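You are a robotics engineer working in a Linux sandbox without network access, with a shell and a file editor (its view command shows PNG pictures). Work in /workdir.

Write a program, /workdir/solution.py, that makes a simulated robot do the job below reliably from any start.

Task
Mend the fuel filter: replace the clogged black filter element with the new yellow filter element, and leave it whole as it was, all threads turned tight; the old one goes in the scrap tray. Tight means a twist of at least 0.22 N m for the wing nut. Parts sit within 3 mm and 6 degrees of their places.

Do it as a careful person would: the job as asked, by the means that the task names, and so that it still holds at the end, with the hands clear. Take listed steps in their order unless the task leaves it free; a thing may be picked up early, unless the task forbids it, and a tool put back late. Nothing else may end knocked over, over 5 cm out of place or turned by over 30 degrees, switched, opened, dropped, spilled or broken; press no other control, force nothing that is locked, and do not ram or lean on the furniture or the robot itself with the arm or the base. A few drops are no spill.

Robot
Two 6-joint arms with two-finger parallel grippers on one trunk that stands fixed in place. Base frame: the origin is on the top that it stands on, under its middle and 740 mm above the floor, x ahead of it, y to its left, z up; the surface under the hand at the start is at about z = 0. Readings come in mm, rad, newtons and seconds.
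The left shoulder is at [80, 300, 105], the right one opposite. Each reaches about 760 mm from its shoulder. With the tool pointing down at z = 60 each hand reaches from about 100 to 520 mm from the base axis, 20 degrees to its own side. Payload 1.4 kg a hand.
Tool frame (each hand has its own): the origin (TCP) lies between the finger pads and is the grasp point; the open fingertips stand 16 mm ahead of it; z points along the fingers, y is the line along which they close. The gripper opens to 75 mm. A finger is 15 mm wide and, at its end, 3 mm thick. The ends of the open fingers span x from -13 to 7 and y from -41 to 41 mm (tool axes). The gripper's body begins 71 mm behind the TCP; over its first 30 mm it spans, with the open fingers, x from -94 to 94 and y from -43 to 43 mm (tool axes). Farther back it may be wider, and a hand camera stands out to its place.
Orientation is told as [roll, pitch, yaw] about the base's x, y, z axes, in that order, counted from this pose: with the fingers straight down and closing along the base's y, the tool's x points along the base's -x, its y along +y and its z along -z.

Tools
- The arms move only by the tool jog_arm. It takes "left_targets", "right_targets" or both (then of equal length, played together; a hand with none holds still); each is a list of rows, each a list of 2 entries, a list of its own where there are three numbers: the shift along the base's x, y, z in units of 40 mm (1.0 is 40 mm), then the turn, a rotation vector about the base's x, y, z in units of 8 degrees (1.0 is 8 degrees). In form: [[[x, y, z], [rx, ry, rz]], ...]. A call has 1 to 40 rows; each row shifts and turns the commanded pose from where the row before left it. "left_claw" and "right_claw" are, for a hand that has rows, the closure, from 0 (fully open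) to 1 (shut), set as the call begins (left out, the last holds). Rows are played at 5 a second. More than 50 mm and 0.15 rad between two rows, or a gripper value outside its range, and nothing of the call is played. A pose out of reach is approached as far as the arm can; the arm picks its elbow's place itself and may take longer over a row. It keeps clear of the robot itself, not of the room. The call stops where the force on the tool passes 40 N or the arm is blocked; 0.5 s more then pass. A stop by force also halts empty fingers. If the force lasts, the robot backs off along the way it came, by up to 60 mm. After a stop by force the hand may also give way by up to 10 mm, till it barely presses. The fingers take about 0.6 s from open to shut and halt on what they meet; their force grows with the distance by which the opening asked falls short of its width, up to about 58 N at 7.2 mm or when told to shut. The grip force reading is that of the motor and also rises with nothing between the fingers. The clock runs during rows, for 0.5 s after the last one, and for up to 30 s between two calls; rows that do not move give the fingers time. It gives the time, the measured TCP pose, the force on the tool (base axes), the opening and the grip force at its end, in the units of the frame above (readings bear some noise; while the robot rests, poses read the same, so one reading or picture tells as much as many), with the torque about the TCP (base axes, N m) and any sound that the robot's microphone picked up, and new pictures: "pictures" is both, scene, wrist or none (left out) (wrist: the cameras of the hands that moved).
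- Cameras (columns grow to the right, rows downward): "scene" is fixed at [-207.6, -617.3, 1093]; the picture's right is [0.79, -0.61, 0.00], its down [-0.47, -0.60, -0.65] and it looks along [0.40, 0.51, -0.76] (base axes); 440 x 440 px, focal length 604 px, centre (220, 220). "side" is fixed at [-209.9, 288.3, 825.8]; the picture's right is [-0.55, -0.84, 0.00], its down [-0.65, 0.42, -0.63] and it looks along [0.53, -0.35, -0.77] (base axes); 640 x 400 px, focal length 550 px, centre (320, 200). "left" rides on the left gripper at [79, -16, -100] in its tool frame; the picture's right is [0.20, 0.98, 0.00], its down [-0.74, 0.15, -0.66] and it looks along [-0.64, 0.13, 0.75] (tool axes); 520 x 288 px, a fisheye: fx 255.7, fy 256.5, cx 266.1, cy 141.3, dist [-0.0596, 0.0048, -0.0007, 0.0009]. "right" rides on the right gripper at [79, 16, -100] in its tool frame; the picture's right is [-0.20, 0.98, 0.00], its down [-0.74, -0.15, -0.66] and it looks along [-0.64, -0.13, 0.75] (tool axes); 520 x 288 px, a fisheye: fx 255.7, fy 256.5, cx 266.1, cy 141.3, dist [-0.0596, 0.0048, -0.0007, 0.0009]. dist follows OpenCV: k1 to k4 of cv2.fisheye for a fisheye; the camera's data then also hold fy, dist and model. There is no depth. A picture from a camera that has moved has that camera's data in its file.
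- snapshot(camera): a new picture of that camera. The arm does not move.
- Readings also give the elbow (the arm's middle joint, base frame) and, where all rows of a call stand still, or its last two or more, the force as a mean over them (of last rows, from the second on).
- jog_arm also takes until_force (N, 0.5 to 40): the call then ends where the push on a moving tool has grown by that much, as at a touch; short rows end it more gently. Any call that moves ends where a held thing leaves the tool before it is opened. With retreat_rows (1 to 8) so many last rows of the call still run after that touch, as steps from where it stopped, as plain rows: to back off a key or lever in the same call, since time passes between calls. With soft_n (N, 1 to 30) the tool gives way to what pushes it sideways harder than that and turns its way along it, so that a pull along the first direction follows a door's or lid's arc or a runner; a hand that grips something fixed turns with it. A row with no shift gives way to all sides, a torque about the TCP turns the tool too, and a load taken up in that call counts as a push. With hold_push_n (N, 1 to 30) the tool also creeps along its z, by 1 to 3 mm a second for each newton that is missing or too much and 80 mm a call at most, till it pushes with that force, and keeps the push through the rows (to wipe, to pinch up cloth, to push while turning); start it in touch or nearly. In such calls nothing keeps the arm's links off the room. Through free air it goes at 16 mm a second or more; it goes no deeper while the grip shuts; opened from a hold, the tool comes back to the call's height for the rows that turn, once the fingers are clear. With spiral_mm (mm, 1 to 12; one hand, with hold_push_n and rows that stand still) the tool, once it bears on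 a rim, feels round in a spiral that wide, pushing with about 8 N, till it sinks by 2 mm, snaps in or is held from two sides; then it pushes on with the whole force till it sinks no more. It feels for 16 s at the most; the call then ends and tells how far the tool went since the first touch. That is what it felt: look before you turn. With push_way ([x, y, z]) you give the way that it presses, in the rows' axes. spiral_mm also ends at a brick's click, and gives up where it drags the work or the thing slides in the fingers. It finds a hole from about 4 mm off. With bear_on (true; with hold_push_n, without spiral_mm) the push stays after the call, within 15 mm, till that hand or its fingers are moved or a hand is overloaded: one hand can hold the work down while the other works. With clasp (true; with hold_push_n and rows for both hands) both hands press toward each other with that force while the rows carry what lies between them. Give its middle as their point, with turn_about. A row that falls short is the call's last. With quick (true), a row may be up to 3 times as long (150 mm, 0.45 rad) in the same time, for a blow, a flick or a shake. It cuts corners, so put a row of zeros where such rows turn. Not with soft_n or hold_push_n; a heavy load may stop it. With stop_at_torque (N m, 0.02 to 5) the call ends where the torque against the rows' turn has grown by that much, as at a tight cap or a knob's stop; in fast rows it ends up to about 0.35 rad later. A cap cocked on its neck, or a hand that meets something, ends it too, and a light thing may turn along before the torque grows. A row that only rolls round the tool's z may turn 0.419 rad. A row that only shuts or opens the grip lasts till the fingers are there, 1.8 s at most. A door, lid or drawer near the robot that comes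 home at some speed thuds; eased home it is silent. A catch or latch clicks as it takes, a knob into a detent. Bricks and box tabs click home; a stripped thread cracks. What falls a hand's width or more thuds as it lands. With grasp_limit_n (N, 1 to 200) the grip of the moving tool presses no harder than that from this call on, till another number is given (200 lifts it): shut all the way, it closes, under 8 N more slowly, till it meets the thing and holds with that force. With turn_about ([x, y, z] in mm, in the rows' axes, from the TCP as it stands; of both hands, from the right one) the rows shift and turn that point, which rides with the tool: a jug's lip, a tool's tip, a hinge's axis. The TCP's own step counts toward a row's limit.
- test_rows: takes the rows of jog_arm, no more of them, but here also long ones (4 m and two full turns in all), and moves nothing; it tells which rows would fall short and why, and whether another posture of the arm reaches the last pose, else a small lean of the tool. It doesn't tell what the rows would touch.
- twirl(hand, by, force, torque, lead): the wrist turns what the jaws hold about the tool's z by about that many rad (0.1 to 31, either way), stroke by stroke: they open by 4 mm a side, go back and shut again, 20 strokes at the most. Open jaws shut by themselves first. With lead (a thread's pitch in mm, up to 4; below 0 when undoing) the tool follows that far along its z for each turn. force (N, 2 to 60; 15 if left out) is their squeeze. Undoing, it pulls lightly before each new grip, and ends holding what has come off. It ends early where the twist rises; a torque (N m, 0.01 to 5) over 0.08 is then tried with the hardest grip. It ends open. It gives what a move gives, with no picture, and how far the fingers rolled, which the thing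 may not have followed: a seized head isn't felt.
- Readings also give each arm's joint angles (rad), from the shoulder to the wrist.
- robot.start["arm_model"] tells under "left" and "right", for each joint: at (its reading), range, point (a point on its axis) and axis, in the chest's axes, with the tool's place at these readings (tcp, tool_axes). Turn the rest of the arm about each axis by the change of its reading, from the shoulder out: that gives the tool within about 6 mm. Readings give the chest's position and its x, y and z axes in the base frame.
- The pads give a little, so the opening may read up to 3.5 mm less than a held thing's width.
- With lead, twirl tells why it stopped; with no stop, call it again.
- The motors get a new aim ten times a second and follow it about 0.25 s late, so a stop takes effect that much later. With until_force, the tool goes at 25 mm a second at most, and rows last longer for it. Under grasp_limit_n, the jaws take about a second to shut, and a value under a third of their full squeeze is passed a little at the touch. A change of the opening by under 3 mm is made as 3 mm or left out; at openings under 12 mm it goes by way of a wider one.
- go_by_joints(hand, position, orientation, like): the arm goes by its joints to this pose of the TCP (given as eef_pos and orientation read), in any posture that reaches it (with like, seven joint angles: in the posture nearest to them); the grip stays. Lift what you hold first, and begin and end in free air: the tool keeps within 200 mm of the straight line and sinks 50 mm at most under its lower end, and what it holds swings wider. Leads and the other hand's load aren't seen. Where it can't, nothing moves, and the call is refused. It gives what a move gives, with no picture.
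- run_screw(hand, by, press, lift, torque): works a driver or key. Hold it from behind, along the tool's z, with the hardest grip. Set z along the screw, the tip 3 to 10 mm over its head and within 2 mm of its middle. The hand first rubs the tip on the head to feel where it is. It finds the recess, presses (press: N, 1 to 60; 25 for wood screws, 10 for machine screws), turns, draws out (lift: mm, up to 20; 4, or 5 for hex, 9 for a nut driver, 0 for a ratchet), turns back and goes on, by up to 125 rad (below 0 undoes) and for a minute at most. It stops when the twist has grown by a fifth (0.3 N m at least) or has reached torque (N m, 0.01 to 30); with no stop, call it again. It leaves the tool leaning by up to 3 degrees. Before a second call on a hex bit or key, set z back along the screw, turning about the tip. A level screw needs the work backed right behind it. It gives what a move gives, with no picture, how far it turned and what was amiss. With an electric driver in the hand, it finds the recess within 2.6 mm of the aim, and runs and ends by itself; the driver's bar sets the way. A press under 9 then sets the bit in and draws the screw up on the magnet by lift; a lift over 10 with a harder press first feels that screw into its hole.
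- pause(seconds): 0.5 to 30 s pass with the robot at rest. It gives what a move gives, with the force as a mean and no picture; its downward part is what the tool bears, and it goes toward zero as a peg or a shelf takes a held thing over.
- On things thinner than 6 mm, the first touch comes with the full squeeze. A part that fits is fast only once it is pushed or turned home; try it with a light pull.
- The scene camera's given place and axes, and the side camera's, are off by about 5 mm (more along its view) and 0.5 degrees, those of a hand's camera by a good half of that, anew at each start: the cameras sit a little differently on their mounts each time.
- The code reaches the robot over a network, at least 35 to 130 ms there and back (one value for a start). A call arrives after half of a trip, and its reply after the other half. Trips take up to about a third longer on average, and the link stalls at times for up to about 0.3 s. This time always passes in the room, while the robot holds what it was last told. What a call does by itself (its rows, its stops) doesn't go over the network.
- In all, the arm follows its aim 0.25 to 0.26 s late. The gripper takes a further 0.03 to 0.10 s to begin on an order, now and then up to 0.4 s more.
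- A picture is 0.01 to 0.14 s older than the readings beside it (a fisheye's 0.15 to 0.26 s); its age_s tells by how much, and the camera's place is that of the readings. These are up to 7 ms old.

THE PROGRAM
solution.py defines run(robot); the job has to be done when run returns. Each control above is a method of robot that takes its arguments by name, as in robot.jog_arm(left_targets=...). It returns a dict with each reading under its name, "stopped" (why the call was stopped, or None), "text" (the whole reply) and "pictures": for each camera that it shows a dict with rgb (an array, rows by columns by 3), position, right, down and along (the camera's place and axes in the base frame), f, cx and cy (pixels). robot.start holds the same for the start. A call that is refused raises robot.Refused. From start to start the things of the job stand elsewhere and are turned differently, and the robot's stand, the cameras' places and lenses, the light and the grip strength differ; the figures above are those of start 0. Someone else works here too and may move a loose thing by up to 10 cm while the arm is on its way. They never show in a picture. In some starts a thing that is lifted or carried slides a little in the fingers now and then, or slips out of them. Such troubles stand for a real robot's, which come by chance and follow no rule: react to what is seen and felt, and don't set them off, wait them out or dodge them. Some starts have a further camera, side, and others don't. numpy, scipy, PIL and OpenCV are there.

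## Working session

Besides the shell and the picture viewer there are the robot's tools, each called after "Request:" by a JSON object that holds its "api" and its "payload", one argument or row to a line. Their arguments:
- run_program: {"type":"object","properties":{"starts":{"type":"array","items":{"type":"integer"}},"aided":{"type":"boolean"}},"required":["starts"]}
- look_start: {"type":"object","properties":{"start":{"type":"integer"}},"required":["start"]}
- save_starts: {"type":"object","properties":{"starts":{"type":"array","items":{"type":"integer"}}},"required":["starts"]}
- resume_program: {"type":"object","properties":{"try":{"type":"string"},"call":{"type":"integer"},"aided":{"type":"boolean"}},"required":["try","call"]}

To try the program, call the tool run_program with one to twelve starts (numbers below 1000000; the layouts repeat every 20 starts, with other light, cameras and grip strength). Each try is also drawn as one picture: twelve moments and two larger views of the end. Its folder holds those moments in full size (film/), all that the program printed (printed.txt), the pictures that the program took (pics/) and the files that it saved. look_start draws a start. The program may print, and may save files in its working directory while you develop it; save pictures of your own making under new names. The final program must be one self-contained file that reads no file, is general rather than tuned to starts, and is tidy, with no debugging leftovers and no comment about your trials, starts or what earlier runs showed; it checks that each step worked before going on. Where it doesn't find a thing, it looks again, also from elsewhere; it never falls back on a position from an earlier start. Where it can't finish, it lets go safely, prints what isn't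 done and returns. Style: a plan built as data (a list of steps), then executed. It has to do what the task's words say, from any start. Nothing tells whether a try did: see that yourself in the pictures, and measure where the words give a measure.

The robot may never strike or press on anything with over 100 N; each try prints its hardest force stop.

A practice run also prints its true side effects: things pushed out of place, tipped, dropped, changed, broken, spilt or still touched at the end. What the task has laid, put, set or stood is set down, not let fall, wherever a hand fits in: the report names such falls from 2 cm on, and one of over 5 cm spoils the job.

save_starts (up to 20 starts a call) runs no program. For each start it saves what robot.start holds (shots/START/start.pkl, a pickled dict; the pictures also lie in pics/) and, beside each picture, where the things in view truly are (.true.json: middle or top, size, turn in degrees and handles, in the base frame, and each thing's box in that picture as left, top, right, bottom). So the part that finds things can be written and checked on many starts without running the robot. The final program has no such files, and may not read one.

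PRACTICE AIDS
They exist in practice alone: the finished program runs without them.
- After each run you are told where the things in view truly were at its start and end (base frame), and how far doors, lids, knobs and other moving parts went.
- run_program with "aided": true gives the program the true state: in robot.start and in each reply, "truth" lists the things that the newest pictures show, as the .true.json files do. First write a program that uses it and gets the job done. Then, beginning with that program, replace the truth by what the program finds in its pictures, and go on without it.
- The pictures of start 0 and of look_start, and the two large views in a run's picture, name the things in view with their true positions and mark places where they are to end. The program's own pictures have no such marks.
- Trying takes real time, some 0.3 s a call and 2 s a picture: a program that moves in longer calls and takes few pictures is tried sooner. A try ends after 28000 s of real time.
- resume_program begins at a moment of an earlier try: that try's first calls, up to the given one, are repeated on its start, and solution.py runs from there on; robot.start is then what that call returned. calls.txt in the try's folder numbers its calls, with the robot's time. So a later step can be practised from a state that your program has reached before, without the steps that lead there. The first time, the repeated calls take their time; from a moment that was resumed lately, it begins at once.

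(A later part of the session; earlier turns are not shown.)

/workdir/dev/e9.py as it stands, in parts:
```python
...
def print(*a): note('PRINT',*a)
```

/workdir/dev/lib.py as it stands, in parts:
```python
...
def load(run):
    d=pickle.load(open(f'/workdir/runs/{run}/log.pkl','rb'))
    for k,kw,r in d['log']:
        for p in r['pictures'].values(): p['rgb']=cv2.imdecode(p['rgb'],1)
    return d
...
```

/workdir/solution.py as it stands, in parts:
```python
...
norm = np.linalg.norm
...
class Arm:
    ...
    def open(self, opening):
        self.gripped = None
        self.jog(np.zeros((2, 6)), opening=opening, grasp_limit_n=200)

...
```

Request:
{"api": "run_program", "payload": {
  "starts": [100,101,102,103,104,105,106,107,108,109,110,111],
  "aided": false
}}

```text
start 100: the program ran to its end; ended at 1296 s after 671 calls; force stops 0; side effects: none; picture: runs/030_start100/film.png
truly, at the start (base frame, mm): yellow filter element middle [287.0, 200.0, 25.0], turned -48.0 degrees; filter lid middle [248.0, 41.0, 73.0], turned -87.0 degrees; nylon sealing washer middle [248.0, 41.0, 105.0], turned -87.0 degrees; wing nut middle [248.0, 41.0, 120.0], turned -87.0 degrees; scrap top [290.0, -111.0, 4.0], turned -75.0 degrees; delivery valve middle [340.0, -279.0, 23.0], turned -87.0 degrees; copper washer middle [342.0, -330.0, 21.0], turned -87.0 degrees; pump barrel middle [337.0, -223.0, 36.0], turned -87.0 degrees; valve spring middle [344.0, -380.0, 22.0], turned -87.0 degrees; delivery valve middle [295.0, -281.0, 23.0], turned -87.0 degrees; copper washer middle [297.0, -333.0, 21.0], turned -87.0 degrees; pump barrel middle [292.0, -225.0, 36.0], turned -87.0 degrees; valve spring middle [300.0, -382.0, 22.0], turned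 -87.0 degrees; parts board middle [273.0, -304.0, 22.0], turned -87.0 degrees; delivery valve middle [250.0, -283.0, 23.0], turned -87.0 degrees; copper washer middle [252.0, -335.0, 21.0], turned -87.0 degrees
truly, at the end (base frame, mm): yellow filter element middle [247.0, 42.0, 43.0], turned -78.0 degrees; filter lid middle [247.0, 41.0, 73.0], turned -89.0 degrees; nylon sealing washer middle [247.0, 41.0, 105.0], turned -88.0 degrees; wing nut middle [248.0, 41.0, 120.0], turned -56.0 degrees; clogged black filter element middle [291.0, -111.0, 29.0], turned -109.0 degrees; scrap top [290.0, -111.0, 4.0], turned -75.0 degrees; copper washer middle [252.0, -335.0, 21.0], turned -87.0 degrees; copper washer middle [297.0, -333.0, 21.0], turned -87.0 degrees; valve spring middle [255.0, -385.0, 22.0], turned -87.0 degrees; valve spring middle [300.0, -382.0, 22.0], turned -87.0 degrees; delivery valve middle [250.0, -283.0, 23.0], turned -87.0 degrees; delivery valve middle [295.0, -281.0, 23.0], turned -87.0 degrees; copper washer middle [207.0, -337.0, 21.0], turned -87.0 degrees; copper washer middle [342.0, -330.0, 21.0], turned -87.0 degrees; parts board middle [273.0, -304.0, 22.0], turned -87.0 degrees; valve spring middle [210.0, -387.0, 22.0], turned -87.0 degrees
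Done: the filter has its new element, the wing nut is tight, the old element is in the scrap tray.

start 101: the program ran to its end; ended at 1314 s after 667 calls; force stops 0; side effects: none; picture: runs/030_start101/film.png
truly, at the start (base frame, mm): yellow filter element middle [213.0, 137.0, 25.0], turned -176.0 degrees; filter lid middle [295.0, 26.0, 73.0], turned -93.0 degrees; nylon sealing washer middle [295.0, 26.0, 105.0], turned -93.0 degrees; wing nut middle [295.0, 26.0, 120.0], turned -93.0 degrees; scrap top [266.0, -121.0, 4.0], turned -83.0 degrees; pump barrel middle [360.0, -244.0, 36.0], turned -93.0 degrees; delivery valve middle [358.0, -300.0, 23.0], turned -93.0 degrees; copper washer middle [355.0, -352.0, 21.0], turned -93.0 degrees; pump barrel middle [315.0, -242.0, 36.0], turned -93.0 degrees; delivery valve middle [313.0, -298.0, 23.0], turned -93.0 degrees; copper washer middle [311.0, -350.0, 21.0], turned -93.0 degrees; valve spring middle [353.0, -402.0, 22.0], turned -93.0 degrees; parts board middle [289.0, -319.0, 22.0], turned -93.0 degrees; pump barrel middle [271.0, -240.0, 36.0], turned -93.0 degrees; delivery valve middle [268.0, -296.0, 23.0], turned -93.0 degrees; valve spring middle [308.0, -400.0, 22.0], turned -93.0 degrees
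truly, at the end (base frame, mm): filter lid middle [295.0, 26.0, 73.0], turned -137.0 degrees; nylon sealing washer middle [295.0, 27.0, 105.0], turned -93.0 degrees; wing nut middle [295.0, 26.0, 120.0], turned -56.0 degrees; clogged black filter element middle [267.0, -122.0, 29.0], turned -102.0 degrees; scrap top [266.0, -121.0, 4.0], turned -83.0 degrees; copper washer middle [266.0, -348.0, 21.0], turned -93.0 degrees; copper washer middle [221.0, -346.0, 21.0], turned -93.0 degrees; copper washer middle [311.0, -350.0, 21.0], turned -93.0 degrees; valve spring middle [263.0, -398.0, 22.0], turned -93.0 degrees; delivery valve middle [268.0, -296.0, 23.0], turned -93.0 degrees; valve spring middle [218.0, -396.0, 22.0], turned -93.0 degrees; valve spring middle [308.0, -400.0, 22.0], turned -93.0 degrees; delivery valve middle [223.0, -294.0, 23.0], turned -93.0 degrees; delivery valve middle [313.0, -298.0, 23.0], turned -93.0 degrees; parts board middle [289.0, -319.0, 22.0], turned -93.0 degrees; pump barrel middle [271.0, -240.0, 36.0], turned -93.0 degrees
Trouble in 'lay the lid aside': a part slipped out of the fingers
Done: the filter has its new element, the wing nut is tight, the old element is in the scrap tray.

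start 102: the program ran to its end; ended at 1323 s after 665 calls; force stops 0; side effects: none; picture: runs/030_start102/film.png
truly, at the start (base frame, mm): yellow filter element middle [165.0, 116.0, 25.0], turned 23.0 degrees; filter lid middle [248.0, -26.0, 73.0], turned -86.0 degrees; nylon sealing washer middle [248.0, -26.0, 105.0], turned -86.0 degrees; wing nut middle [248.0, -26.0, 120.0], turned -86.0 degrees; scrap top [231.0, -180.0, 4.0], turned -74.0 degrees; pump barrel middle [345.0, -286.0, 36.0], turned -86.0 degrees; delivery valve middle [349.0, -342.0, 23.0], turned -86.0 degrees; pump barrel middle [300.0, -290.0, 36.0], turned -86.0 degrees; delivery valve middle [304.0, -345.0, 23.0], turned -86.0 degrees; copper washer middle [352.0, -394.0, 21.0], turned -86.0 degrees; pump barrel middle [255.0, -293.0, 36.0], turned -86.0 degrees; parts board middle [283.0, -369.0, 22.0], turned -86.0 degrees; copper washer middle [307.0, -397.0, 21.0], turned -86.0 degrees; delivery valve middle [259.0, -349.0, 23.0], turned -86.0 degrees; valve spring middle [356.0, -444.0, 22.0], turned -86.0 degrees; copper washer middle [263.0, -401.0, 21.0], turned -86.0 degrees
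truly, at the end (base frame, mm): yellow filter element middle [248.0, -27.0, 43.0], turned 3.0 degrees; element spring middle [248.0, -24.0, 76.0], turned -63.0 degrees; filter lid middle [248.0, -25.0, 73.0], turned -99.0 degrees; nylon sealing washer middle [248.0, -25.0, 105.0], turned -86.0 degrees; wing nut middle [248.0, -26.0, 120.0], turned 119.0 degrees; clogged black filter element middle [230.0, -180.0, 29.0], turned -105.0 degrees; scrap top [231.0, -180.0, 4.0], turned -74.0 degrees; pump barrel middle [255.0, -293.0, 36.0], turned -86.0 degrees; pump barrel middle [300.0, -290.0, 36.0], turned -86.0 degrees; delivery valve middle [259.0, -349.0, 23.0], turned -86.0 degrees; pump barrel middle [210.0, -296.0, 36.0], turned -86.0 degrees; delivery valve middle [304.0, -345.0, 23.0], turned -86.0 degrees; parts board middle [283.0, -369.0, 22.0], turned -86.0 degrees; copper washer middle [263.0, -401.0, 21.0], turned -86.0 degrees; delivery valve middle [214.0, -352.0, 23.0], turned -86.0 degrees; copper washer middle [307.0, -397.0, 21.0], turned -86.0 degrees
Done: the filter has its new element, the wing nut is tight, the old element is in the scrap tray.

start 103: the program ran to its end; ended at 1262 s after 635 calls; force stops 0; side effects: none; picture: runs/030_start103/film.png
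truly, at the start (base frame, mm): yellow filter element middle [389.0, 5.0, 25.0], turned -119.0 degrees; filter lid middle [258.0, 49.0, 73.0], turned -92.0 degrees; nylon sealing washer middle [258.0, 49.0, 105.0], turned -92.0 degrees; wing nut middle [258.0, 49.0, 120.0], turned -92.0 degrees; scrap top [242.0, -98.0, 4.0], turned -89.0 degrees; delivery valve middle [323.0, -277.0, 23.0], turned -92.0 degrees; copper washer middle [320.0, -329.0, 21.0], turned -92.0 degrees; pump barrel middle [325.0, -221.0, 36.0], turned -92.0 degrees; valve spring middle [318.0, -379.0, 22.0], turned -92.0 degrees; delivery valve middle [278.0, -275.0, 23.0], turned -92.0 degrees; copper washer middle [276.0, -327.0, 21.0], turned -92.0 degrees; pump barrel middle [280.0, -219.0, 36.0], turned -92.0 degrees; valve spring middle [273.0, -377.0, 22.0], turned -92.0 degrees; parts board middle [254.0, -296.0, 22.0], turned -92.0 degrees; delivery valve middle [233.0, -273.0, 23.0], turned -92.0 degrees; copper washer middle [231.0, -325.0, 21.0], turned -92.0 degrees
truly, at the end (base frame, mm): yellow filter element middle [258.0, 50.0, 43.0], turned -127.0 degrees; filter lid middle [258.0, 49.0, 73.0], turned -91.0 degrees; nylon sealing washer middle [258.0, 50.0, 105.0], turned -91.0 degrees; wing nut middle [258.0, 49.0, 120.0], turned -58.0 degrees; clogged black filter element middle [243.0, -96.0, 29.0], turned -106.0 degrees; scrap top [242.0, -98.0, 4.0], turned -89.0 degrees; copper washer middle [276.0, -327.0, 21.0], turned -92.0 degrees; valve spring middle [273.0, -377.0, 22.0], turned -92.0 degrees; copper washer middle [231.0, -325.0, 21.0], turned -92.0 degrees; copper washer middle [320.0, -329.0, 21.0], turned -92.0 degrees; valve spring middle [229.0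, -375.0, 22.0], turned -92.0 degrees; valve spring middle [318.0, -379.0, 22.0], turned -92.0 degrees; delivery valve middle [278.0, -275.0, 23.0], turned -92.0 degrees; delivery valve middle [233.0, -273.0, 23.0], turned -92.0 degrees; parts board middle [254.0, -296.0, 22.0], turned -92.0 degrees; delivery valve middle [323.0, -277.0, 23.0], turned -92.0 degrees
Done: the filter has its new element, the wing nut is tight, the old element is in the scrap tray.

start 104: the program ran to its end; ended at 1335 s after 671 calls; force stops 0; side effects: none; picture: runs/030_start104/film.png
truly, at the start (base frame, mm): yellow filter element middle [110.0, 72.0, 25.0], turned 169.0 degrees; filter lid middle [245.0, -82.0, 73.0], turned -83.0 degrees; nylon sealing washer middle [245.0, -82.0, 105.0], turned -83.0 degrees; wing nut middle [245.0, -82.0, 120.0], turned -83.0 degrees; scrap top [244.0, -248.0, 4.0], turned -81.0 degrees; pump barrel middle [353.0, -339.0, 36.0], turned -83.0 degrees; pump barrel middle [308.0, -344.0, 36.0], turned -83.0 degrees; delivery valve middle [359.0, -394.0, 23.0], turned -83.0 degrees; pump barrel middle [263.0, -349.0, 36.0], turned -83.0 degrees; delivery valve middle [314.0, -399.0, 23.0], turned -83.0 degrees; copper washer middle [365.0, -446.0, 21.0], turned -83.0 degrees; parts board middle [295.0, -424.0, 22.0], turned -83.0 degrees; scrap tray middle [244.0, -248.0, 15.0], turned -81.0 degrees; delivery valve middle [270.0, -405.0, 23.0], turned -83.0 degrees; copper washer middle [320.0, -451.0, 21.0], turned -83.0 degrees; pump barrel middle [219.0, -354.0, 36.0], turned -83.0 degrees
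truly, at the end (base frame, mm): yellow filter element middle [246.0, -82.0, 43.0], turned 135.0 degrees; filter lid middle [245.0, -82.0, 73.0], turned -83.0 degrees; nylon sealing washer middle [245.0, -82.0, 105.0], turned -84.0 degrees; wing nut middle [245.0, -82.0, 120.0], turned -131.0 degrees; clogged black filter element middle [246.0, -242.0, 29.0], turned -117.0 degrees; scrap top [244.0, -248.0, 4.0], turned -81.0 degrees; pump barrel middle [263.0, -349.0, 36.0], turned -83.0 degrees; pump barrel middle [308.0, -344.0, 36.0], turned -83.0 degrees; pump barrel middle [219.0, -354.0, 36.0], turned -83.0 degrees; pump barrel middle [353.0, -339.0, 36.0], turned -83.0 degrees; delivery valve middle [270.0, -405.0, 23.0], turned -83.0 degrees; delivery valve middle [314.0, -399.0, 23.0], turned -83.0 degrees; delivery valve middle [225.0, -410.0, 23.0], turned -83.0 degrees; parts board middle [295.0, -424.0, 22.0], turned -83.0 degrees; delivery valve middle [359.0, -394.0, 23.0], turned -83.0 degrees; copper washer middle [276.0, -456.0, 21.0], turned -83.0 degrees
Done: the filter has its new element, the wing nut is tight, the old element is in the scrap tray.

start 105: the program ran to its end; ended at 1273 s after 734 calls; force stops 0; side effects: none; picture: runs/030_start105/film.png
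truly, at the start (base frame, mm): yellow filter element middle [145.0, 44.0, 25.0], turned -151.0 degrees; filter lid middle [290.0, 14.0, 73.0], turned -89.0 degrees; nylon sealing washer middle [290.0, 14.0, 105.0], turned -89.0 degrees; wing nut middle [290.0, 14.0, 120.0], turned -89.0 degrees; scrap top [229.0, -117.0, 4.0], turned -98.0 degrees; pump barrel middle [371.0, -252.0, 36.0], turned -89.0 degrees; delivery valve middle [372.0, -308.0, 23.0], turned -89.0 degrees; pump barrel middle [326.0, -253.0, 36.0], turned -89.0 degrees; copper washer middle [373.0, -360.0, 21.0], turned -89.0 degrees; delivery valve middle [327.0, -309.0, 23.0], turned -89.0 degrees; copper washer middle [328.0, -361.0, 21.0], turned -89.0 degrees; parts board middle [305.0, -331.0, 22.0], turned -89.0 degrees; pump barrel middle [281.0, -253.0, 36.0], turned -89.0 degrees; delivery valve middle [282.0, -309.0, 23.0], turned -89.0 degrees; valve spring middle [373.0, -410.0, 22.0], turned -89.0 degrees; copper washer middle [283.0, -361.0, 21.0], turned -89.0 degrees
truly, at the end (base frame, mm): element spring middle [290.0, 14.0, 76.0], turned -78.0 degrees; filter lid middle [290.0, 14.0, 73.0], turned -89.0 degrees; nylon sealing washer middle [290.0, 14.0, 105.0], turned -89.0 degrees; wing nut middle [290.0, 14.0, 120.0], turned -55.0 degrees; clogged black filter element middle [228.0, -115.0, 29.0], turned -109.0 degrees; scrap top [229.0, -117.0, 4.0], turned -98.0 degrees; copper washer middle [283.0, -361.0, 21.0], turned -89.0 degrees; delivery valve middle [282.0, -309.0, 23.0], turned -89.0 degrees; copper washer middle [238.0, -362.0, 21.0], turned -89.0 degrees; pump barrel middle [281.0, -253.0, 36.0], turned -89.0 degrees; copper washer middle [328.0, -361.0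, 21.0], turned -89.0 degrees; delivery valve middle [237.0, -310.0, 23.0], turned -89.0 degrees; delivery valve middle [327.0, -309.0, 23.0], turned -89.0 degrees; parts board middle [305.0, -331.0, 22.0], turned -89.0 degrees; pump barrel middle [236.0, -254.0, 36.0], turned -89.0 degrees; valve spring middle [283.0, -411.0, 22.0], turned -89.0 degrees
Done: the filter has its new element, the wing nut is tight, the old element is in the scrap tray.

start 106: the program ran to its end; ended at 1288 s after 639 calls; force stops 0; side effects: none; picture: runs/030_start106/film.png
truly, at the start (base frame, mm): yellow filter element middle [124.0, 116.0, 25.0], turned -52.0 degrees; filter lid middle [244.0, 32.0, 73.0], turned -84.0 degrees; nylon sealing washer middle [244.0, 32.0, 105.0], turned -84.0 degrees; wing nut middle [244.0, 32.0, 120.0], turned -84.0 degrees; scrap top [268.0, -111.0, 4.0], turned -90.0 degrees; delivery valve middle [357.0, -281.0, 23.0], turned -84.0 degrees; copper washer middle [363.0, -332.0, 21.0], turned -84.0 degrees; pump barrel middle [351.0, -225.0, 36.0], turned -84.0 degrees; delivery valve middle [312.0, -286.0, 23.0], turned -84.0 degrees; copper washer middle [318.0, -337.0, 21.0], turned -84.0 degrees; valve spring middle [369.0, -382.0, 22.0], turned -84.0 degrees; pump barrel middle [306.0, -230.0, 36.0], turned -84.0 degrees; parts board middle [293.0, -310.0, 22.0], turned -84.0 degrees; valve spring middle [324.0, -387.0, 22.0], turned -84.0 degrees; delivery valve middle [268.0, -291.0, 23.0], turned -84.0 degrees; copper washer middle [274.0, -342.0, 21.0], turned -84.0 degrees
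truly, at the end (base frame, mm): yellow filter element middle [245.0, 32.0, 43.0], turned -38.0 degrees; filter lid middle [244.0, 32.0, 73.0], turned -83.0 degrees; nylon sealing washer middle [244.0, 32.0, 105.0], turned -93.0 degrees; wing nut middle [244.0, 32.0, 120.0], turned -54.0 degrees; clogged black filter element middle [264.0, -110.0, 29.0], turned -101.0 degrees; scrap top [268.0, -111.0, 4.0], turned -90.0 degrees; copper washer middle [274.0, -342.0, 21.0], turned -84.0 degrees; copper washer middle [229.0, -347.0, 21.0], turned -84.0 degrees; valve spring middle [279.0, -392.0, 22.0], turned -84.0 degrees; copper washer middle [318.0, -337.0, 21.0], turned -84.0 degrees; delivery valve middle [268.0, -291.0, 23.0], turned -84.0 degrees; valve spring middle [234.0, -397.0, 22.0], turned -84.0 degrees; delivery valve middle [223.0, -296.0, 23.0], turned -84.0 degrees; valve spring middle [324.0, -387.0, 22.0], turned -84.0 degrees; delivery valve middle [312.0, -286.0, 23.0], turned -84.0 degrees; parts board middle [293.0, -310.0, 22.0], turned -84.0 degrees
Done: the filter has its new element, the wing nut is tight, the old element is in the scrap tray.

start 107: the program ran to its end; ended at 1310 s after 671 calls; force stops 0; side effects: none; picture: runs/030_start107/film.png
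truly, at the start (base frame, mm): yellow filter element middle [223.0, 350.0, 25.0], turned 173.0 degrees; filter lid middle [292.0, 132.0, 73.0], turned -95.0 degrees; nylon sealing washer middle [292.0, 132.0, 105.0], turned -95.0 degrees; wing nut middle [292.0, 132.0, 120.0], turned -95.0 degrees; scrap top [193.0, 5.0, 4.0], turned -125.0 degrees; valve spring middle [329.0, -298.0, 22.0], turned -95.0 degrees; copper washer middle [333.0, -248.0, 21.0], turned -95.0 degrees; valve spring middle [284.0, -294.0, 22.0], turned -95.0 degrees; delivery valve middle [338.0, -197.0, 23.0], turned -95.0 degrees; copper washer middle [289.0, -244.0, 21.0], turned -95.0 degrees; delivery valve middle [294.0, -192.0, 23.0], turned -95.0 degrees; pump barrel middle [344.0, -141.0, 36.0], turned -95.0 degrees; fuel filter leaflet middle [575.0, 220.0, 133.0], turned -105.0 degrees; valve spring middle [239.0, -290.0, 22.0], turned -95.0 degrees; copper washer middle [244.0, -240.0, 21.0], turned -95.0 degrees; parts board middle [269.0, -212.0, 22.0], turned -95.0 degrees
truly, at the end (base frame, mm): yellow filter element middle [291.0, 133.0, 43.0], turned 75.0 degrees; filter lid middle [292.0, 132.0, 73.0], turned -95.0 degrees; nylon sealing washer middle [291.0, 133.0, 105.0], turned -97.0 degrees; wing nut middle [292.0, 132.0, 120.0], turned -35.0 degrees; clogged black filter element middle [192.0, 5.0, 29.0], turned -126.0 degrees; scrap top [193.0, 5.0, 4.0], turned -125.0 degrees; valve spring middle [284.0, -294.0, 22.0], turned -95.0 degrees; valve spring middle [239.0, -290.0, 22.0], turned -95.0 degrees; valve spring middle [329.0, -298.0, 22.0], turned -95.0 degrees; valve spring middle [194.0, -285.0, 22.0], turned -95.0 degrees; copper washer middle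 [289.0, -244.0, 21.0], turned -95.0 degrees; copper washer middle [244.0, -240.0, 21.0], turned -95.0 degrees; valve holder middle [162.0, -393.0, 24.0], turned -95.0 degrees; copper washer middle [333.0, -248.0, 21.0], turned -95.0 degrees; copper washer middle [199.0, -236.0, 21.0], turned -95.0 degrees; delivery valve middle [294.0, -192.0, 23.0], turned -95.0 degrees
Done: the filter has its new element, the wing nut is tight, the old element is in the scrap tray.

start 108: the program ran to its end; ended at 1305 s after 646 calls; force stops 0; side effects: none; picture: runs/030_start108/film.png
truly, at the start (base frame, mm): yellow filter element middle [235.0, 188.0, 25.0], turned 96.0 degrees; filter lid middle [281.0, 28.0, 73.0], turned -97.0 degrees; nylon sealing washer middle [281.0, 28.0, 105.0], turned -97.0 degrees; wing nut middle [281.0, 28.0, 120.0], turned -97.0 degrees; scrap top [301.0, -118.0, 4.0], turned -73.0 degrees; pump barrel middle [326.0, -246.0, 36.0], turned -97.0 degrees; delivery valve middle [319.0, -302.0, 23.0], turned -97.0 degrees; copper washer middle [313.0, -353.0, 21.0], turned -97.0 degrees; pump barrel middle [281.0, -241.0, 36.0], turned -97.0 degrees; delivery valve middle [274.0, -296.0, 23.0], turned -97.0 degrees; valve spring middle [307.0, -403.0, 22.0], turned -97.0 degrees; copper washer middle [268.0, -348.0, 21.0], turned -97.0 degrees; parts board middle [249.0, -315.0, 22.0], turned -97.0 degrees; pump barrel middle [236.0, -235.0, 36.0], turned -97.0 degrees; valve spring middle [262.0, -398.0, 22.0], turned -97.0 degrees; delivery valve middle [230.0, -291.0, 23.0], turned -97.0 degrees
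truly, at the end (base frame, mm): yellow filter element middle [281.0, 28.0, 43.0], turned 78.0 degrees; filter lid middle [280.0, 29.0, 73.0], turned -97.0 degrees; nylon sealing washer middle [280.0, 29.0, 105.0], turned -96.0 degrees; wing nut middle [281.0, 28.0, 120.0], turned -55.0 degrees; clogged black filter element middle [300.0, -114.0, 29.0], turned -116.0 degrees; scrap top [301.0, -118.0, 4.0], turned -73.0 degrees; copper washer middle [268.0, -348.0, 21.0], turned -97.0 degrees; copper washer middle [313.0, -353.0, 21.0], turned -97.0 degrees; delivery valve middle [274.0, -296.0, 23.0], turned -97.0 degrees; delivery valve middle [319.0, -302.0, 23.0], turned -97.0 degrees; pump barrel middle [281.0, -241.0, 36.0], turned -97.0 degrees; pump barrel middle [326.0, -246.0, 36.0], turned -97.0 degrees; copper washer middle [223.0, -343.0, 21.0], turned -97.0 degrees; parts board middle [249.0, -315.0, 22.0], turned -97.0 degrees; valve spring middle [262.0, -398.0, 22.0], turned -97.0 degrees; valve spring middle [307.0, -403.0, 22.0], turned -97.0 degrees
Done: the filter has its new element, the wing nut is tight, the old element is in the scrap tray.

start 109: the program ran to its end; ended at 1284 s after 686 calls; force stops 0; side effects: none; picture: runs/030_start109/film.png
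truly, at the start (base frame, mm): yellow filter element middle [125.0, 80.0, 25.0], turned -7.0 degrees; filter lid middle [263.0, 34.0, 73.0], turned -95.0 degrees; nylon sealing washer middle [263.0, 34.0, 105.0], turned -95.0 degrees; wing nut middle [263.0, 34.0, 120.0], turned -95.0 degrees; scrap top [153.0, -99.0, 4.0], turned -104.0 degrees; pump barrel middle [316.0, -239.0, 36.0], turned -95.0 degrees; delivery valve middle [311.0, -295.0, 23.0], turned -95.0 degrees; copper washer middle [306.0, -346.0, 21.0], turned -95.0 degrees; pump barrel middle [271.0, -235.0, 36.0], turned -95.0 degrees; delivery valve middle [266.0, -291.0, 23.0], turned -95.0 degrees; valve spring middle [301.0, -396.0, 22.0], turned -95.0 degrees; copper washer middle [261.0, -342.0, 21.0], turned -95.0 degrees; parts board middle [241.0, -310.0, 22.0], turned -95.0 degrees; valve spring middle [257.0, -392.0, 22.0], turned -95.0 degrees; pump barrel middle [226.0, -231.0, 36.0], turned -95.0 degrees; delivery valve middle [221.0, -287.0, 23.0], turned -95.0 degrees
truly, at the end (base frame, mm): yellow filter element middle [262.0, 33.0, 43.0], turned -29.0 degrees; element spring middle [262.0, 35.0, 76.0], turned -94.0 degrees; filter lid middle [262.0, 34.0, 73.0], turned -93.0 degrees; nylon sealing washer middle [262.0, 34.0, 105.0], turned -94.0 degrees; wing nut middle [263.0, 34.0, 120.0], turned -57.0 degrees; clogged black filter element middle [153.0, -98.0, 29.0], turned -119.0 degrees; scrap top [153.0, -99.0, 4.0], turned -104.0 degrees; copper washer middle [261.0, -342.0, 21.0], turned -95.0 degrees; copper washer middle [216.0, -338.0, 21.0], turned -95.0 degrees; copper washer middle [306.0, -346.0, 21.0], turned -95.0 degrees; delivery valve middle [266.0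, -291.0, 23.0], turned -95.0 degrees; valve spring middle [257.0, -392.0, 22.0], turned -95.0 degrees; delivery valve middle [221.0, -287.0, 23.0], turned -95.0 degrees; valve spring middle [212.0, -388.0, 22.0], turned -95.0 degrees; parts board middle [241.0, -310.0, 22.0], turned -95.0 degrees; delivery valve middle [311.0, -295.0, 23.0], turned -95.0 degrees
Done: the filter has its new element, the wing nut is tight, the old element is in the scrap tray.

start 110: the program ran to its end; ended at 1263 s after 668 calls; force stops 0; side effects: none; picture: runs/030_start110/film.png
truly, at the start (base frame, mm): yellow filter element middle [272.0, 119.0, 25.0], turned 54.0 degrees; filter lid middle [217.0, 25.0, 73.0], turned -90.0 degrees; nylon sealing washer middle [217.0, 26.0, 105.0], turned -90.0 degrees; wing nut middle [217.0, 25.0, 120.0], turned -90.0 degrees; scrap top [240.0, -116.0, 4.0], turned -86.0 degrees; pump barrel middle [292.0, -242.0, 36.0], turned -90.0 degrees; delivery valve middle [292.0, -298.0, 23.0], turned -90.0 degrees; copper washer middle [292.0, -350.0, 21.0], turned -90.0 degrees; valve spring middle [291.0, -400.0, 22.0], turned -90.0 degrees; pump barrel middle [247.0, -242.0, 36.0], turned -90.0 degrees; delivery valve middle [247.0, -298.0, 23.0], turned -90.0 degrees; copper washer middle [247.0, -350.0, 21.0], turned -90.0 degrees; parts board middle [224.0, -320.0, 22.0], turned -90.0 degrees; valve spring middle [246.0, -400.0, 22.0], turned -90.0 degrees; pump barrel middle [202.0, -241.0, 36.0], turned -90.0 degrees; delivery valve middle [202.0, -297.0, 23.0], turned -90.0 degrees
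truly, at the end (base frame, mm): yellow filter element middle [217.0, 26.0, 43.0], turned 33.0 degrees; filter lid middle [216.0, 26.0, 73.0], turned -91.0 degrees; nylon sealing washer middle [216.0, 26.0, 105.0], turned -93.0 degrees; wing nut middle [217.0, 25.0, 120.0], turned -61.0 degrees; clogged black filter element middle [239.0, -114.0, 29.0], turned -109.0 degrees; scrap top [240.0, -116.0, 4.0], turned -86.0 degrees; copper washer middle [292.0, -350.0, 21.0], turned -90.0 degrees; copper washer middle [247.0, -350.0, 21.0], turned -90.0 degrees; delivery valve middle [292.0, -298.0, 23.0], turned -90.0 degrees; delivery valve middle [247.0, -298.0, 23.0], turned -90.0 degrees; valve spring middle [291.0, -400.0, 22.0], turned -90.0 degrees; valve spring middle [246.0, -400.0, 22.0], turned -90.0 degrees; pump barrel middle [292.0, -242.0, 36.0], turned -90.0 degrees; pump barrel middle [247.0, -242.0, 36.0], turned -90.0 degrees; copper washer middle [202.0, -349.0, 21.0], turned -90.0 degrees; parts board middle [224.0, -320.0, 22.0], turned -90.0 degrees
Done: the filter has its new element, the wing nut is tight, the old element is in the scrap tray.

start 111: the program ran to its end; ended at 1296 s after 679 calls; force stops 0; side effects: none; picture: runs/030_start111/film.png
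truly, at the start (base frame, mm): yellow filter element middle [284.0, 160.0, 25.0], turned -119.0 degrees; filter lid middle [290.0, -50.0, 73.0], turned -88.0 degrees; nylon sealing washer middle [290.0, -50.0, 105.0], turned -88.0 degrees; wing nut middle [290.0, -50.0, 120.0], turned -88.0 degrees; scrap top [382.0, -183.0, 4.0], turned -76.0 degrees; pump barrel middle [376.0, -315.0, 36.0], turned -88.0 degrees; pump barrel middle [331.0, -316.0, 36.0], turned -88.0 degrees; delivery valve middle [377.0, -371.0, 23.0], turned -88.0 degrees; pump barrel middle [286.0, -317.0, 36.0], turned -88.0 degrees; delivery valve middle [332.0, -372.0, 23.0], turned -88.0 degrees; parts board middle [310.0, -395.0, 22.0], turned -88.0 degrees; copper washer middle [379.0, -423.0, 21.0], turned -88.0 degrees; scrap tray middle [382.0, -183.0, 15.0], turned -76.0 degrees; delivery valve middle [287.0, -373.0, 23.0], turned -88.0 degrees; copper washer middle [334.0, -424.0, 21.0], turned -88.0 degrees; pump barrel middle [241.0, -319.0, 36.0], turned -88.0 degrees
truly, at the end (base frame, mm): filter lid middle [290.0, -50.0, 73.0], turned -53.0 degrees; nylon sealing washer middle [290.0, -50.0, 105.0], turned -113.0 degrees; wing nut middle [290.0, -50.0, 120.0], turned -134.0 degrees; clogged black filter element middle [380.0, -181.0, 29.0], turned -116.0 degrees; scrap top [382.0, -183.0, 4.0], turned -76.0 degrees; pump barrel middle [286.0, -317.0, 36.0], turned -88.0 degrees; pump barrel middle [241.0, -319.0, 36.0], turned -88.0 degrees; pump barrel middle [331.0, -316.0, 36.0], turned -88.0 degrees; delivery valve middle [287.0, -373.0, 23.0], turned -88.0 degrees; delivery valve middle [242.0, -375.0, 23.0], turned -88.0 degrees; parts board middle [310.0, -395.0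, 22.0], turned -88.0 degrees; delivery valve middle [332.0, -372.0, 23.0], turned -88.0 degrees; copper washer middle [289.0, -425.0, 21.0], turned -88.0 degrees; copper washer middle [244.0, -426.0, 21.0], turned -88.0 degrees; pump barrel middle [376.0, -315.0, 36.0], turned -88.0 degrees; copper washer middle [334.0, -424.0, 21.0], turned -88.0 degrees
Done: the filter has its new element, the wing nut is tight, the old element is in the scrap tray.
```

```bash
cd /workdir && ls runs/030_start101 runs/030_start101/film; ls runs/030_start101/pics | wc -l; tail -12 runs/030_start101/calls.txt | cut -c1-420
```

```text
runs/030_start101:
calls.txt
film
film.png
pics
printed.txt
solution.py

runs/030_start101/film:
00_0s.png
01_50s.png
02_90s.png
03_135s.png
04_222s.png
05_316s.png
06_500s.png
07_659s.png
08_814s.png
09_955s.png
10_1175s.png
11_1314s.png
234
656 1280.8 s jog_arm
657 1284.2 s jog_arm
658 1287.5 s jog_arm
659 1288.9 s jog_arm
660 1299.2 s jog_arm
661 1304.2 s jog_arm
662 1305.2 s jog_arm
663 1306.2 s jog_arm
664 1307.2 s jog_arm
665 1308.4 s jog_arm
666 1309.2 s jog_arm
667 1314.4 s jog_arm
```

View /workdir/runs/030_start101/film.png

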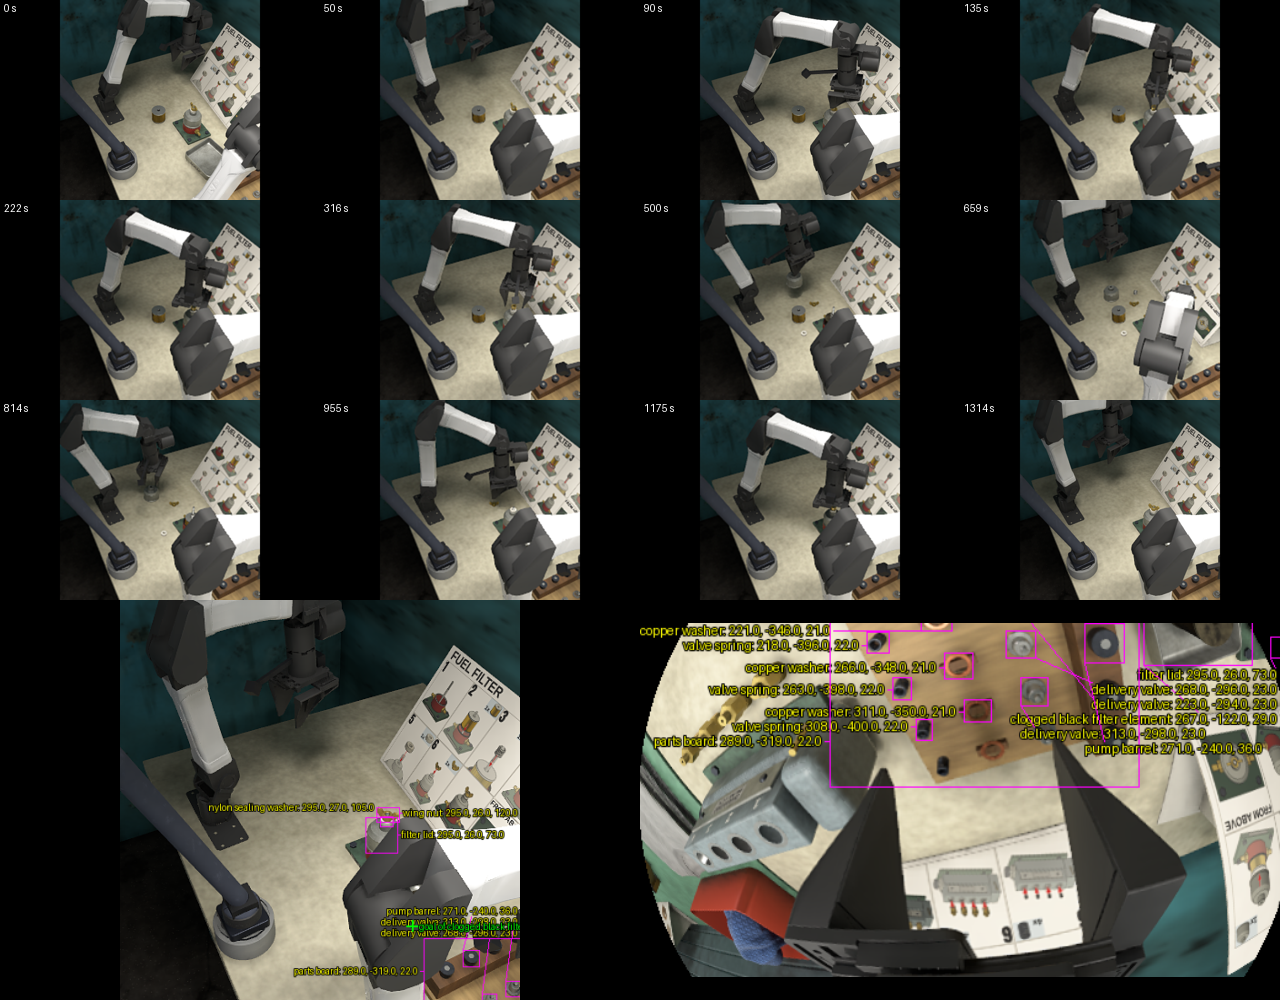

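```bash
cd /workdir && ls runs/030_start101/pics | sed -n '1,12p;150,160p'; cat runs/030_start101/pics/$(ls runs/030_start101/pics | grep json | sed -n 70p); echo; cat runs/030_start101/printed.txt
```

```text
000_left.json
000_left.png
000_right.json
000_right.png
000_scene.json
000_scene.png
000_side.json
000_side.png
007_right.json
007_right.png
009_right.json
009_right.png
435_left.png
443_left.json
443_left.png
447_left.json
447_left.png
449_left.json
449_left.png
452_left.json
452_left.png
454_left.json
454_left.png
{"position": [216.8, 89.3, 266.5], "right": [0.5756, 0.8151, -0.0661], "down": [0.5317, -0.3116, 0.7875], "along": [0.6213, -0.4885, -0.6127], "f": 255.7, "cx": 266.1, "cy": 141.3, "fy": 256.5, "dist": [-0.0596, 0.0048, -0.0007, 0.0009], "model": "fisheye", "age_s": 0.228}
Trouble in 'lay the lid aside': a part slipped out of the fingers
Done: the filter has its new element, the wing nut is tight, the old element is in the scrap tray.
```

```bash
cd /workdir && cat > dev/sheet.py <<'EOF'
import json,glob,sys,numpy as np,cv2
studs={100:(248,41),101:(295,26),102:(248,-26),103:(258,49),104:(245,-82),105:(290,14),106:(244,32),107:(292,132),108:(281,28),109:(263,34),110:(217,25),111:(290,-50)}
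rows=[]
for s,st in studs.items():
    fs=sorted(f for f in glob.glob(f'runs/030_start{s}/pics/*.json') if 'left' in f or 'right' in f)
    visits=[];cur=[]
    for f in fs:
        j=json.load(open(f));p=np.array(j['position']);a=np.array(j['along'])
        tip=p+a*135
        if np.linalg.norm(tip[:2]-st)<45: cur.append(f)
        elif cur: visits.append(cur);cur=[]
    if cur: visits.append(cur)
    # visits from the end: nut, washer, lid, spring, element
    ims=[cv2.imread(visits[k][-1].replace('.json','.png'))[40:288,150:390] for k in (-4,-1)]
    im=np.hstack(ims);cv2.putText(im,str(s),(4,20),0,0.7,(0,0,255),2);rows.append(im)
    print(s,len(visits))
cv2.imwrite('/tmp/sheet.png',np.vstack([np.hstack(rows[i:i+3]) for i in range(0,12,3)]))
EOF
python3 dev/sheet.py; cmp solution.py runs/030_start101/solution.py && echo same
```

```text
100 11
101 11
102 11
103 11
104 11
105 11
106 11
107 11
108 11
109 11
110 11
111 11
same
```

View /tmp/sheet.png

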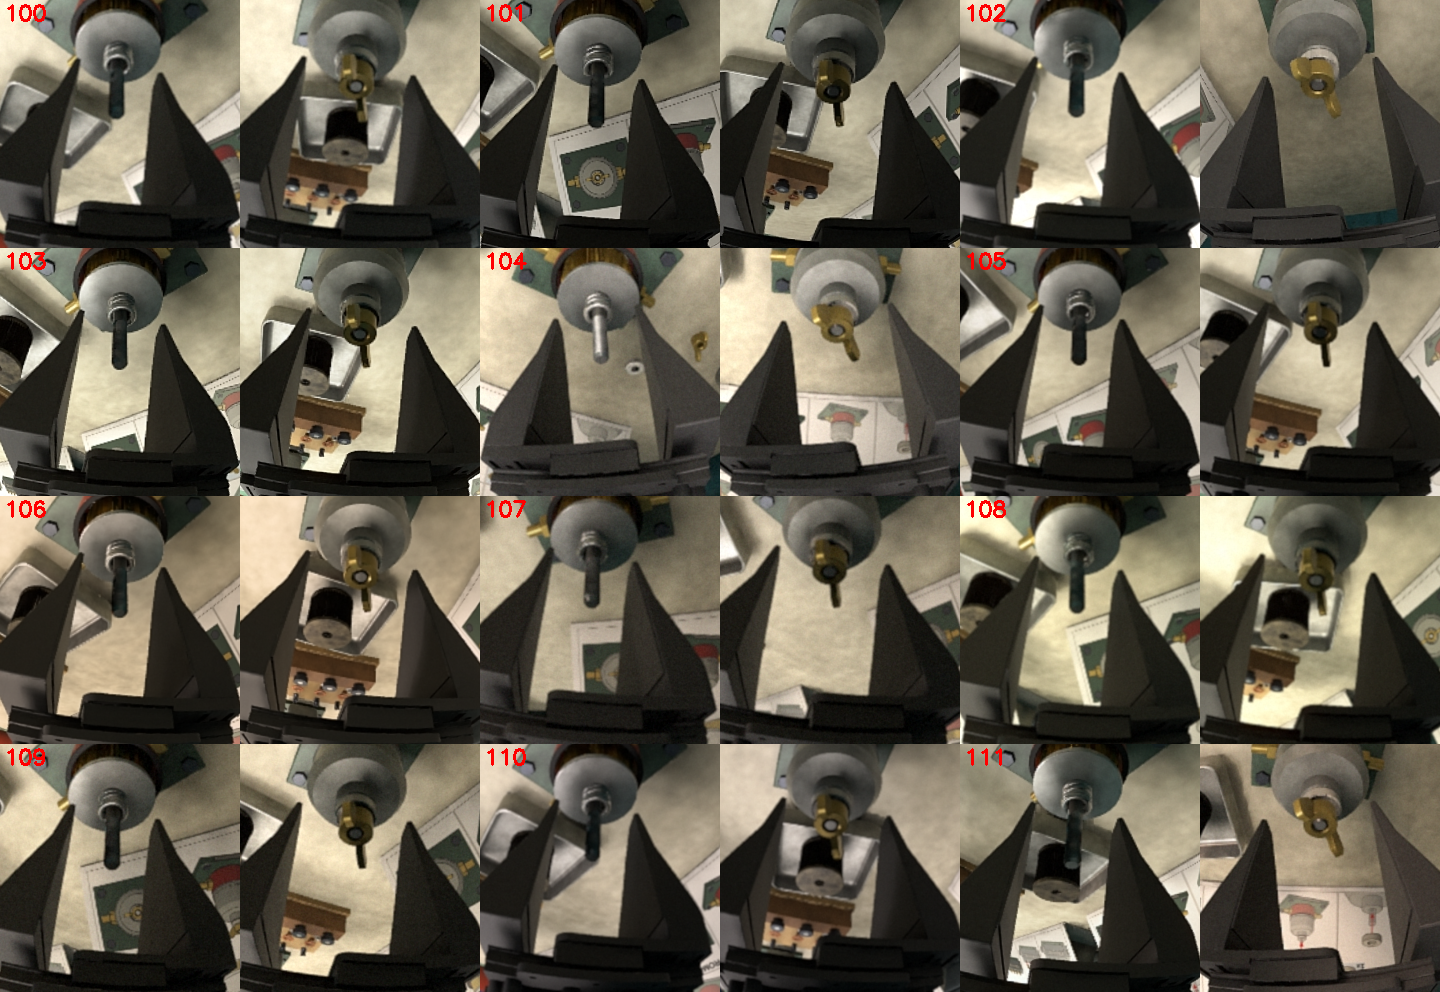

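```bash
cd /workdir && cat dev/hook.py | head -60; tail -25 runs/029_start62/out.txt | cut -c1-200
```

```text
# ---- development logging
import pickle as _pk, traceback as _tb, time as _tm
np.set_printoptions(precision=2, suppress=True, linewidth=200)
_out = open("out.txt", "w"); LOG = []; FITS = []; TRUTH = {}
def note(*a): print(f"[{len(LOG)}]", *a, file=_out, flush=True)
class Spy:
    def __init__(s, robot):
        s.r = robot; s.start = robot.start; s.Refused = robot.Refused
        TRUTH.update({t['name']: t for t in robot.start.get('truth', [])})
        if 'filter lid' in TRUTH and not _F0: _F0.append(TRUTH['filter lid'])
    def __getattr__(s, k):
        def call(**kw):
            r = getattr(s.r, k)(**kw)
            TRUTH.update({t['name']: dict(t, call=len(LOG) + 1) for t in r.get('truth', []) if r['pictures']})
            for p in r['pictures'].values(): p['call'] = len(LOG)
            LOG.append((k, kw, r))
            extra = [l for l in r['text'].split('\n') if not l.startswith(('left_', 'right_', 'chest', 'clock', 'left joints', 'right joints'))]
            if extra and k != 'snapshot' and 'every row' not in extra[0]: note('   >>', str(extra)[:330])
            return r
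        return call
_fit = View.fit
def _fit_logged(self, shape, pose, prior, pivot=None, screens=(), **kw):
    f = _fit(self, shape, pose, prior, pivot, screens, **kw)
    name = next((n for n, k in KINDS.items() if k.shape is shape), 'base' if len(shape) > 8 else 'other')
    FITS.append(dict(call=self.lens.get('call'), fish=self.fisheye, size=self.rgb.shape, name=name, hand=self.screens[0][1] if self.screens else None, cam=self.pose.copy(), pose0=pose, prior=prior, pivot=pivot, pose=f.pose, score=f.score, count=f.count,
                     px=self.outline(shape, f.pose, screens)[1].astype(np.float32)))
    return f
View.fit = _fit_logged
def tr(name):
    t = TRUTH.get(name)
    return t and (t['centre'], t['yaw'], t['tilt'])
def dg(s): return np.r_[s[:3], s[3:] / DEG]
_NAMES = {OLD: 'clogged black filter element', NEW: 'yellow filter element', SPRING: 'element spring', LID: 'filter lid', WASHER: 'nylon sealing washer', NUT: 'wing nut', TRAY: 'scrap'}
_F0 = []
def off(job, name, pose):
    """estimate minus truth, in the true frame"""
    t = TRUTH.get(_NAMES[name])
    if not t or not _F0: return ''
    F = upright([*_F0[0]['centre'][:2], 0], yaw_of(job.bench.base) + wrapped(_F0[0]['yaw'] * DEG - yaw_of(job.bench.base), np.pi))
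    c = carry(F @ inv(job.bench.base) @ pose, (KINDS[name].height / 2 if name != TRAY else 4) * UP)
    return 'err %s tilt %.0f/%s%s' % ((c - (t.get('centre') or t['top'])).round(1), tilt_of(pose) / DEG, t.get('tilt'), '' if t.get('call') == len(LOG) else ' (old)')
def _save(robot):
    for k, kw, r in LOG:
        for p in r['pictures'].values(): p['rgb'] = cv2.imencode('.png', p['rgb'])[1]
    _pk.dump(dict(start=robot.start, log=LOG, fits=FITS), open('log.pkl', 'wb'))
main = run
def run(robot):
    t0 = _tm.process_time()
    try: main(Spy(robot))
    except Exception: note(_tb.format_exc()); print(_tb.format_exc()[-150:])
    finally: note('cpu', _tm.process_time() - t0); _save(robot)
[632]   grip wing nut 17.0 27.7
[633]   stroke -182 of -182 [-0.1, 0.07, 0.09] [ 1.05 -0.01 -0.33 -0.92 -0.49  0.72] 17.0
[635]    self [-0.34  0.13  0.09  0.02  0.03  0.02] 0.78 125
[635]    sight wing nut [ 0.24  0.21 -0.1   0.01  0.02  2.71] 0.53 139 z 110.18 yaw -30 err [ 0.2  0.2 -0.3] tilt 0/0
[639]    settled [0.22 0.38 0.19]
[640]   grip wing nut 16.7 56.8
[642]   stroke -183 of -183 [-0.31, 0.16, 0.06] [ 0.78  0.09 -1.01 -0.22 -0.68  0.66] 16.7
[644]    self [-0.    0.04  0.06  0.03 -0.04 -0.01] 0.72 148
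[644]    sight wing nut [ 0.39  0.33 -0.11 -0.05  0.08  1.59] 0.53 140 z 109.43 yaw 149 err [ 0.4  0.3 -0.1] tilt 0/0
[648]    settled [ 0.19  0.07 -0.36]
[649]   grip wing nut 16.7 56.1
[651]   stroke -182 of -182 [-0.2, 0.18, 0.05] [ 0.91  0.1  -0.76 -0.35 -0.73  0.31] 16.7
[653]    self [-0.09  0.19  0.22  0.07  0.01 -0.  ] 0.71 148
[653]    sight wing nut [ 0.21  0.26 -0.08 -0.06  0.03  2.51] 0.54 125 z 108.72 yaw -31 err [ 0.2  0.3 -0.8] tilt 0/0
[658]    settled [0.09 0.58 0.83]
[659]   grip wing nut 16.7 55.8
[660]    >> ['stopped in row 23 (right hand): the torque grew by the amount asked; the commanded pose is now the measured one']
[660]   stroke -49 of -183 [0.06, 0.06, 0.01] [0. 0. 0. 0. 0. 0.] 15.8
[662]    twist [0.25, -0.04, 0.24] -80.8 15.8
[663]    twist [0.18, 0.0, 0.42] -81.7 15.8
[664]    twist [0.14, 0.12, 0.44] -83.3 15.8
[666]    self [ 0.25 -0.21  0.22 -0.04 -0.05 -0.06] 0.52 109
[666]    sight wing nut [ 0.43 -0.09  0.53  0.03  0.1   0.46] 0.54 133 z 109.08 yaw -63 err [ 0.4 -0.1 -0.4] tilt 0/0
[666] STEP take the hands away
[667] cpu 51.970566943
```

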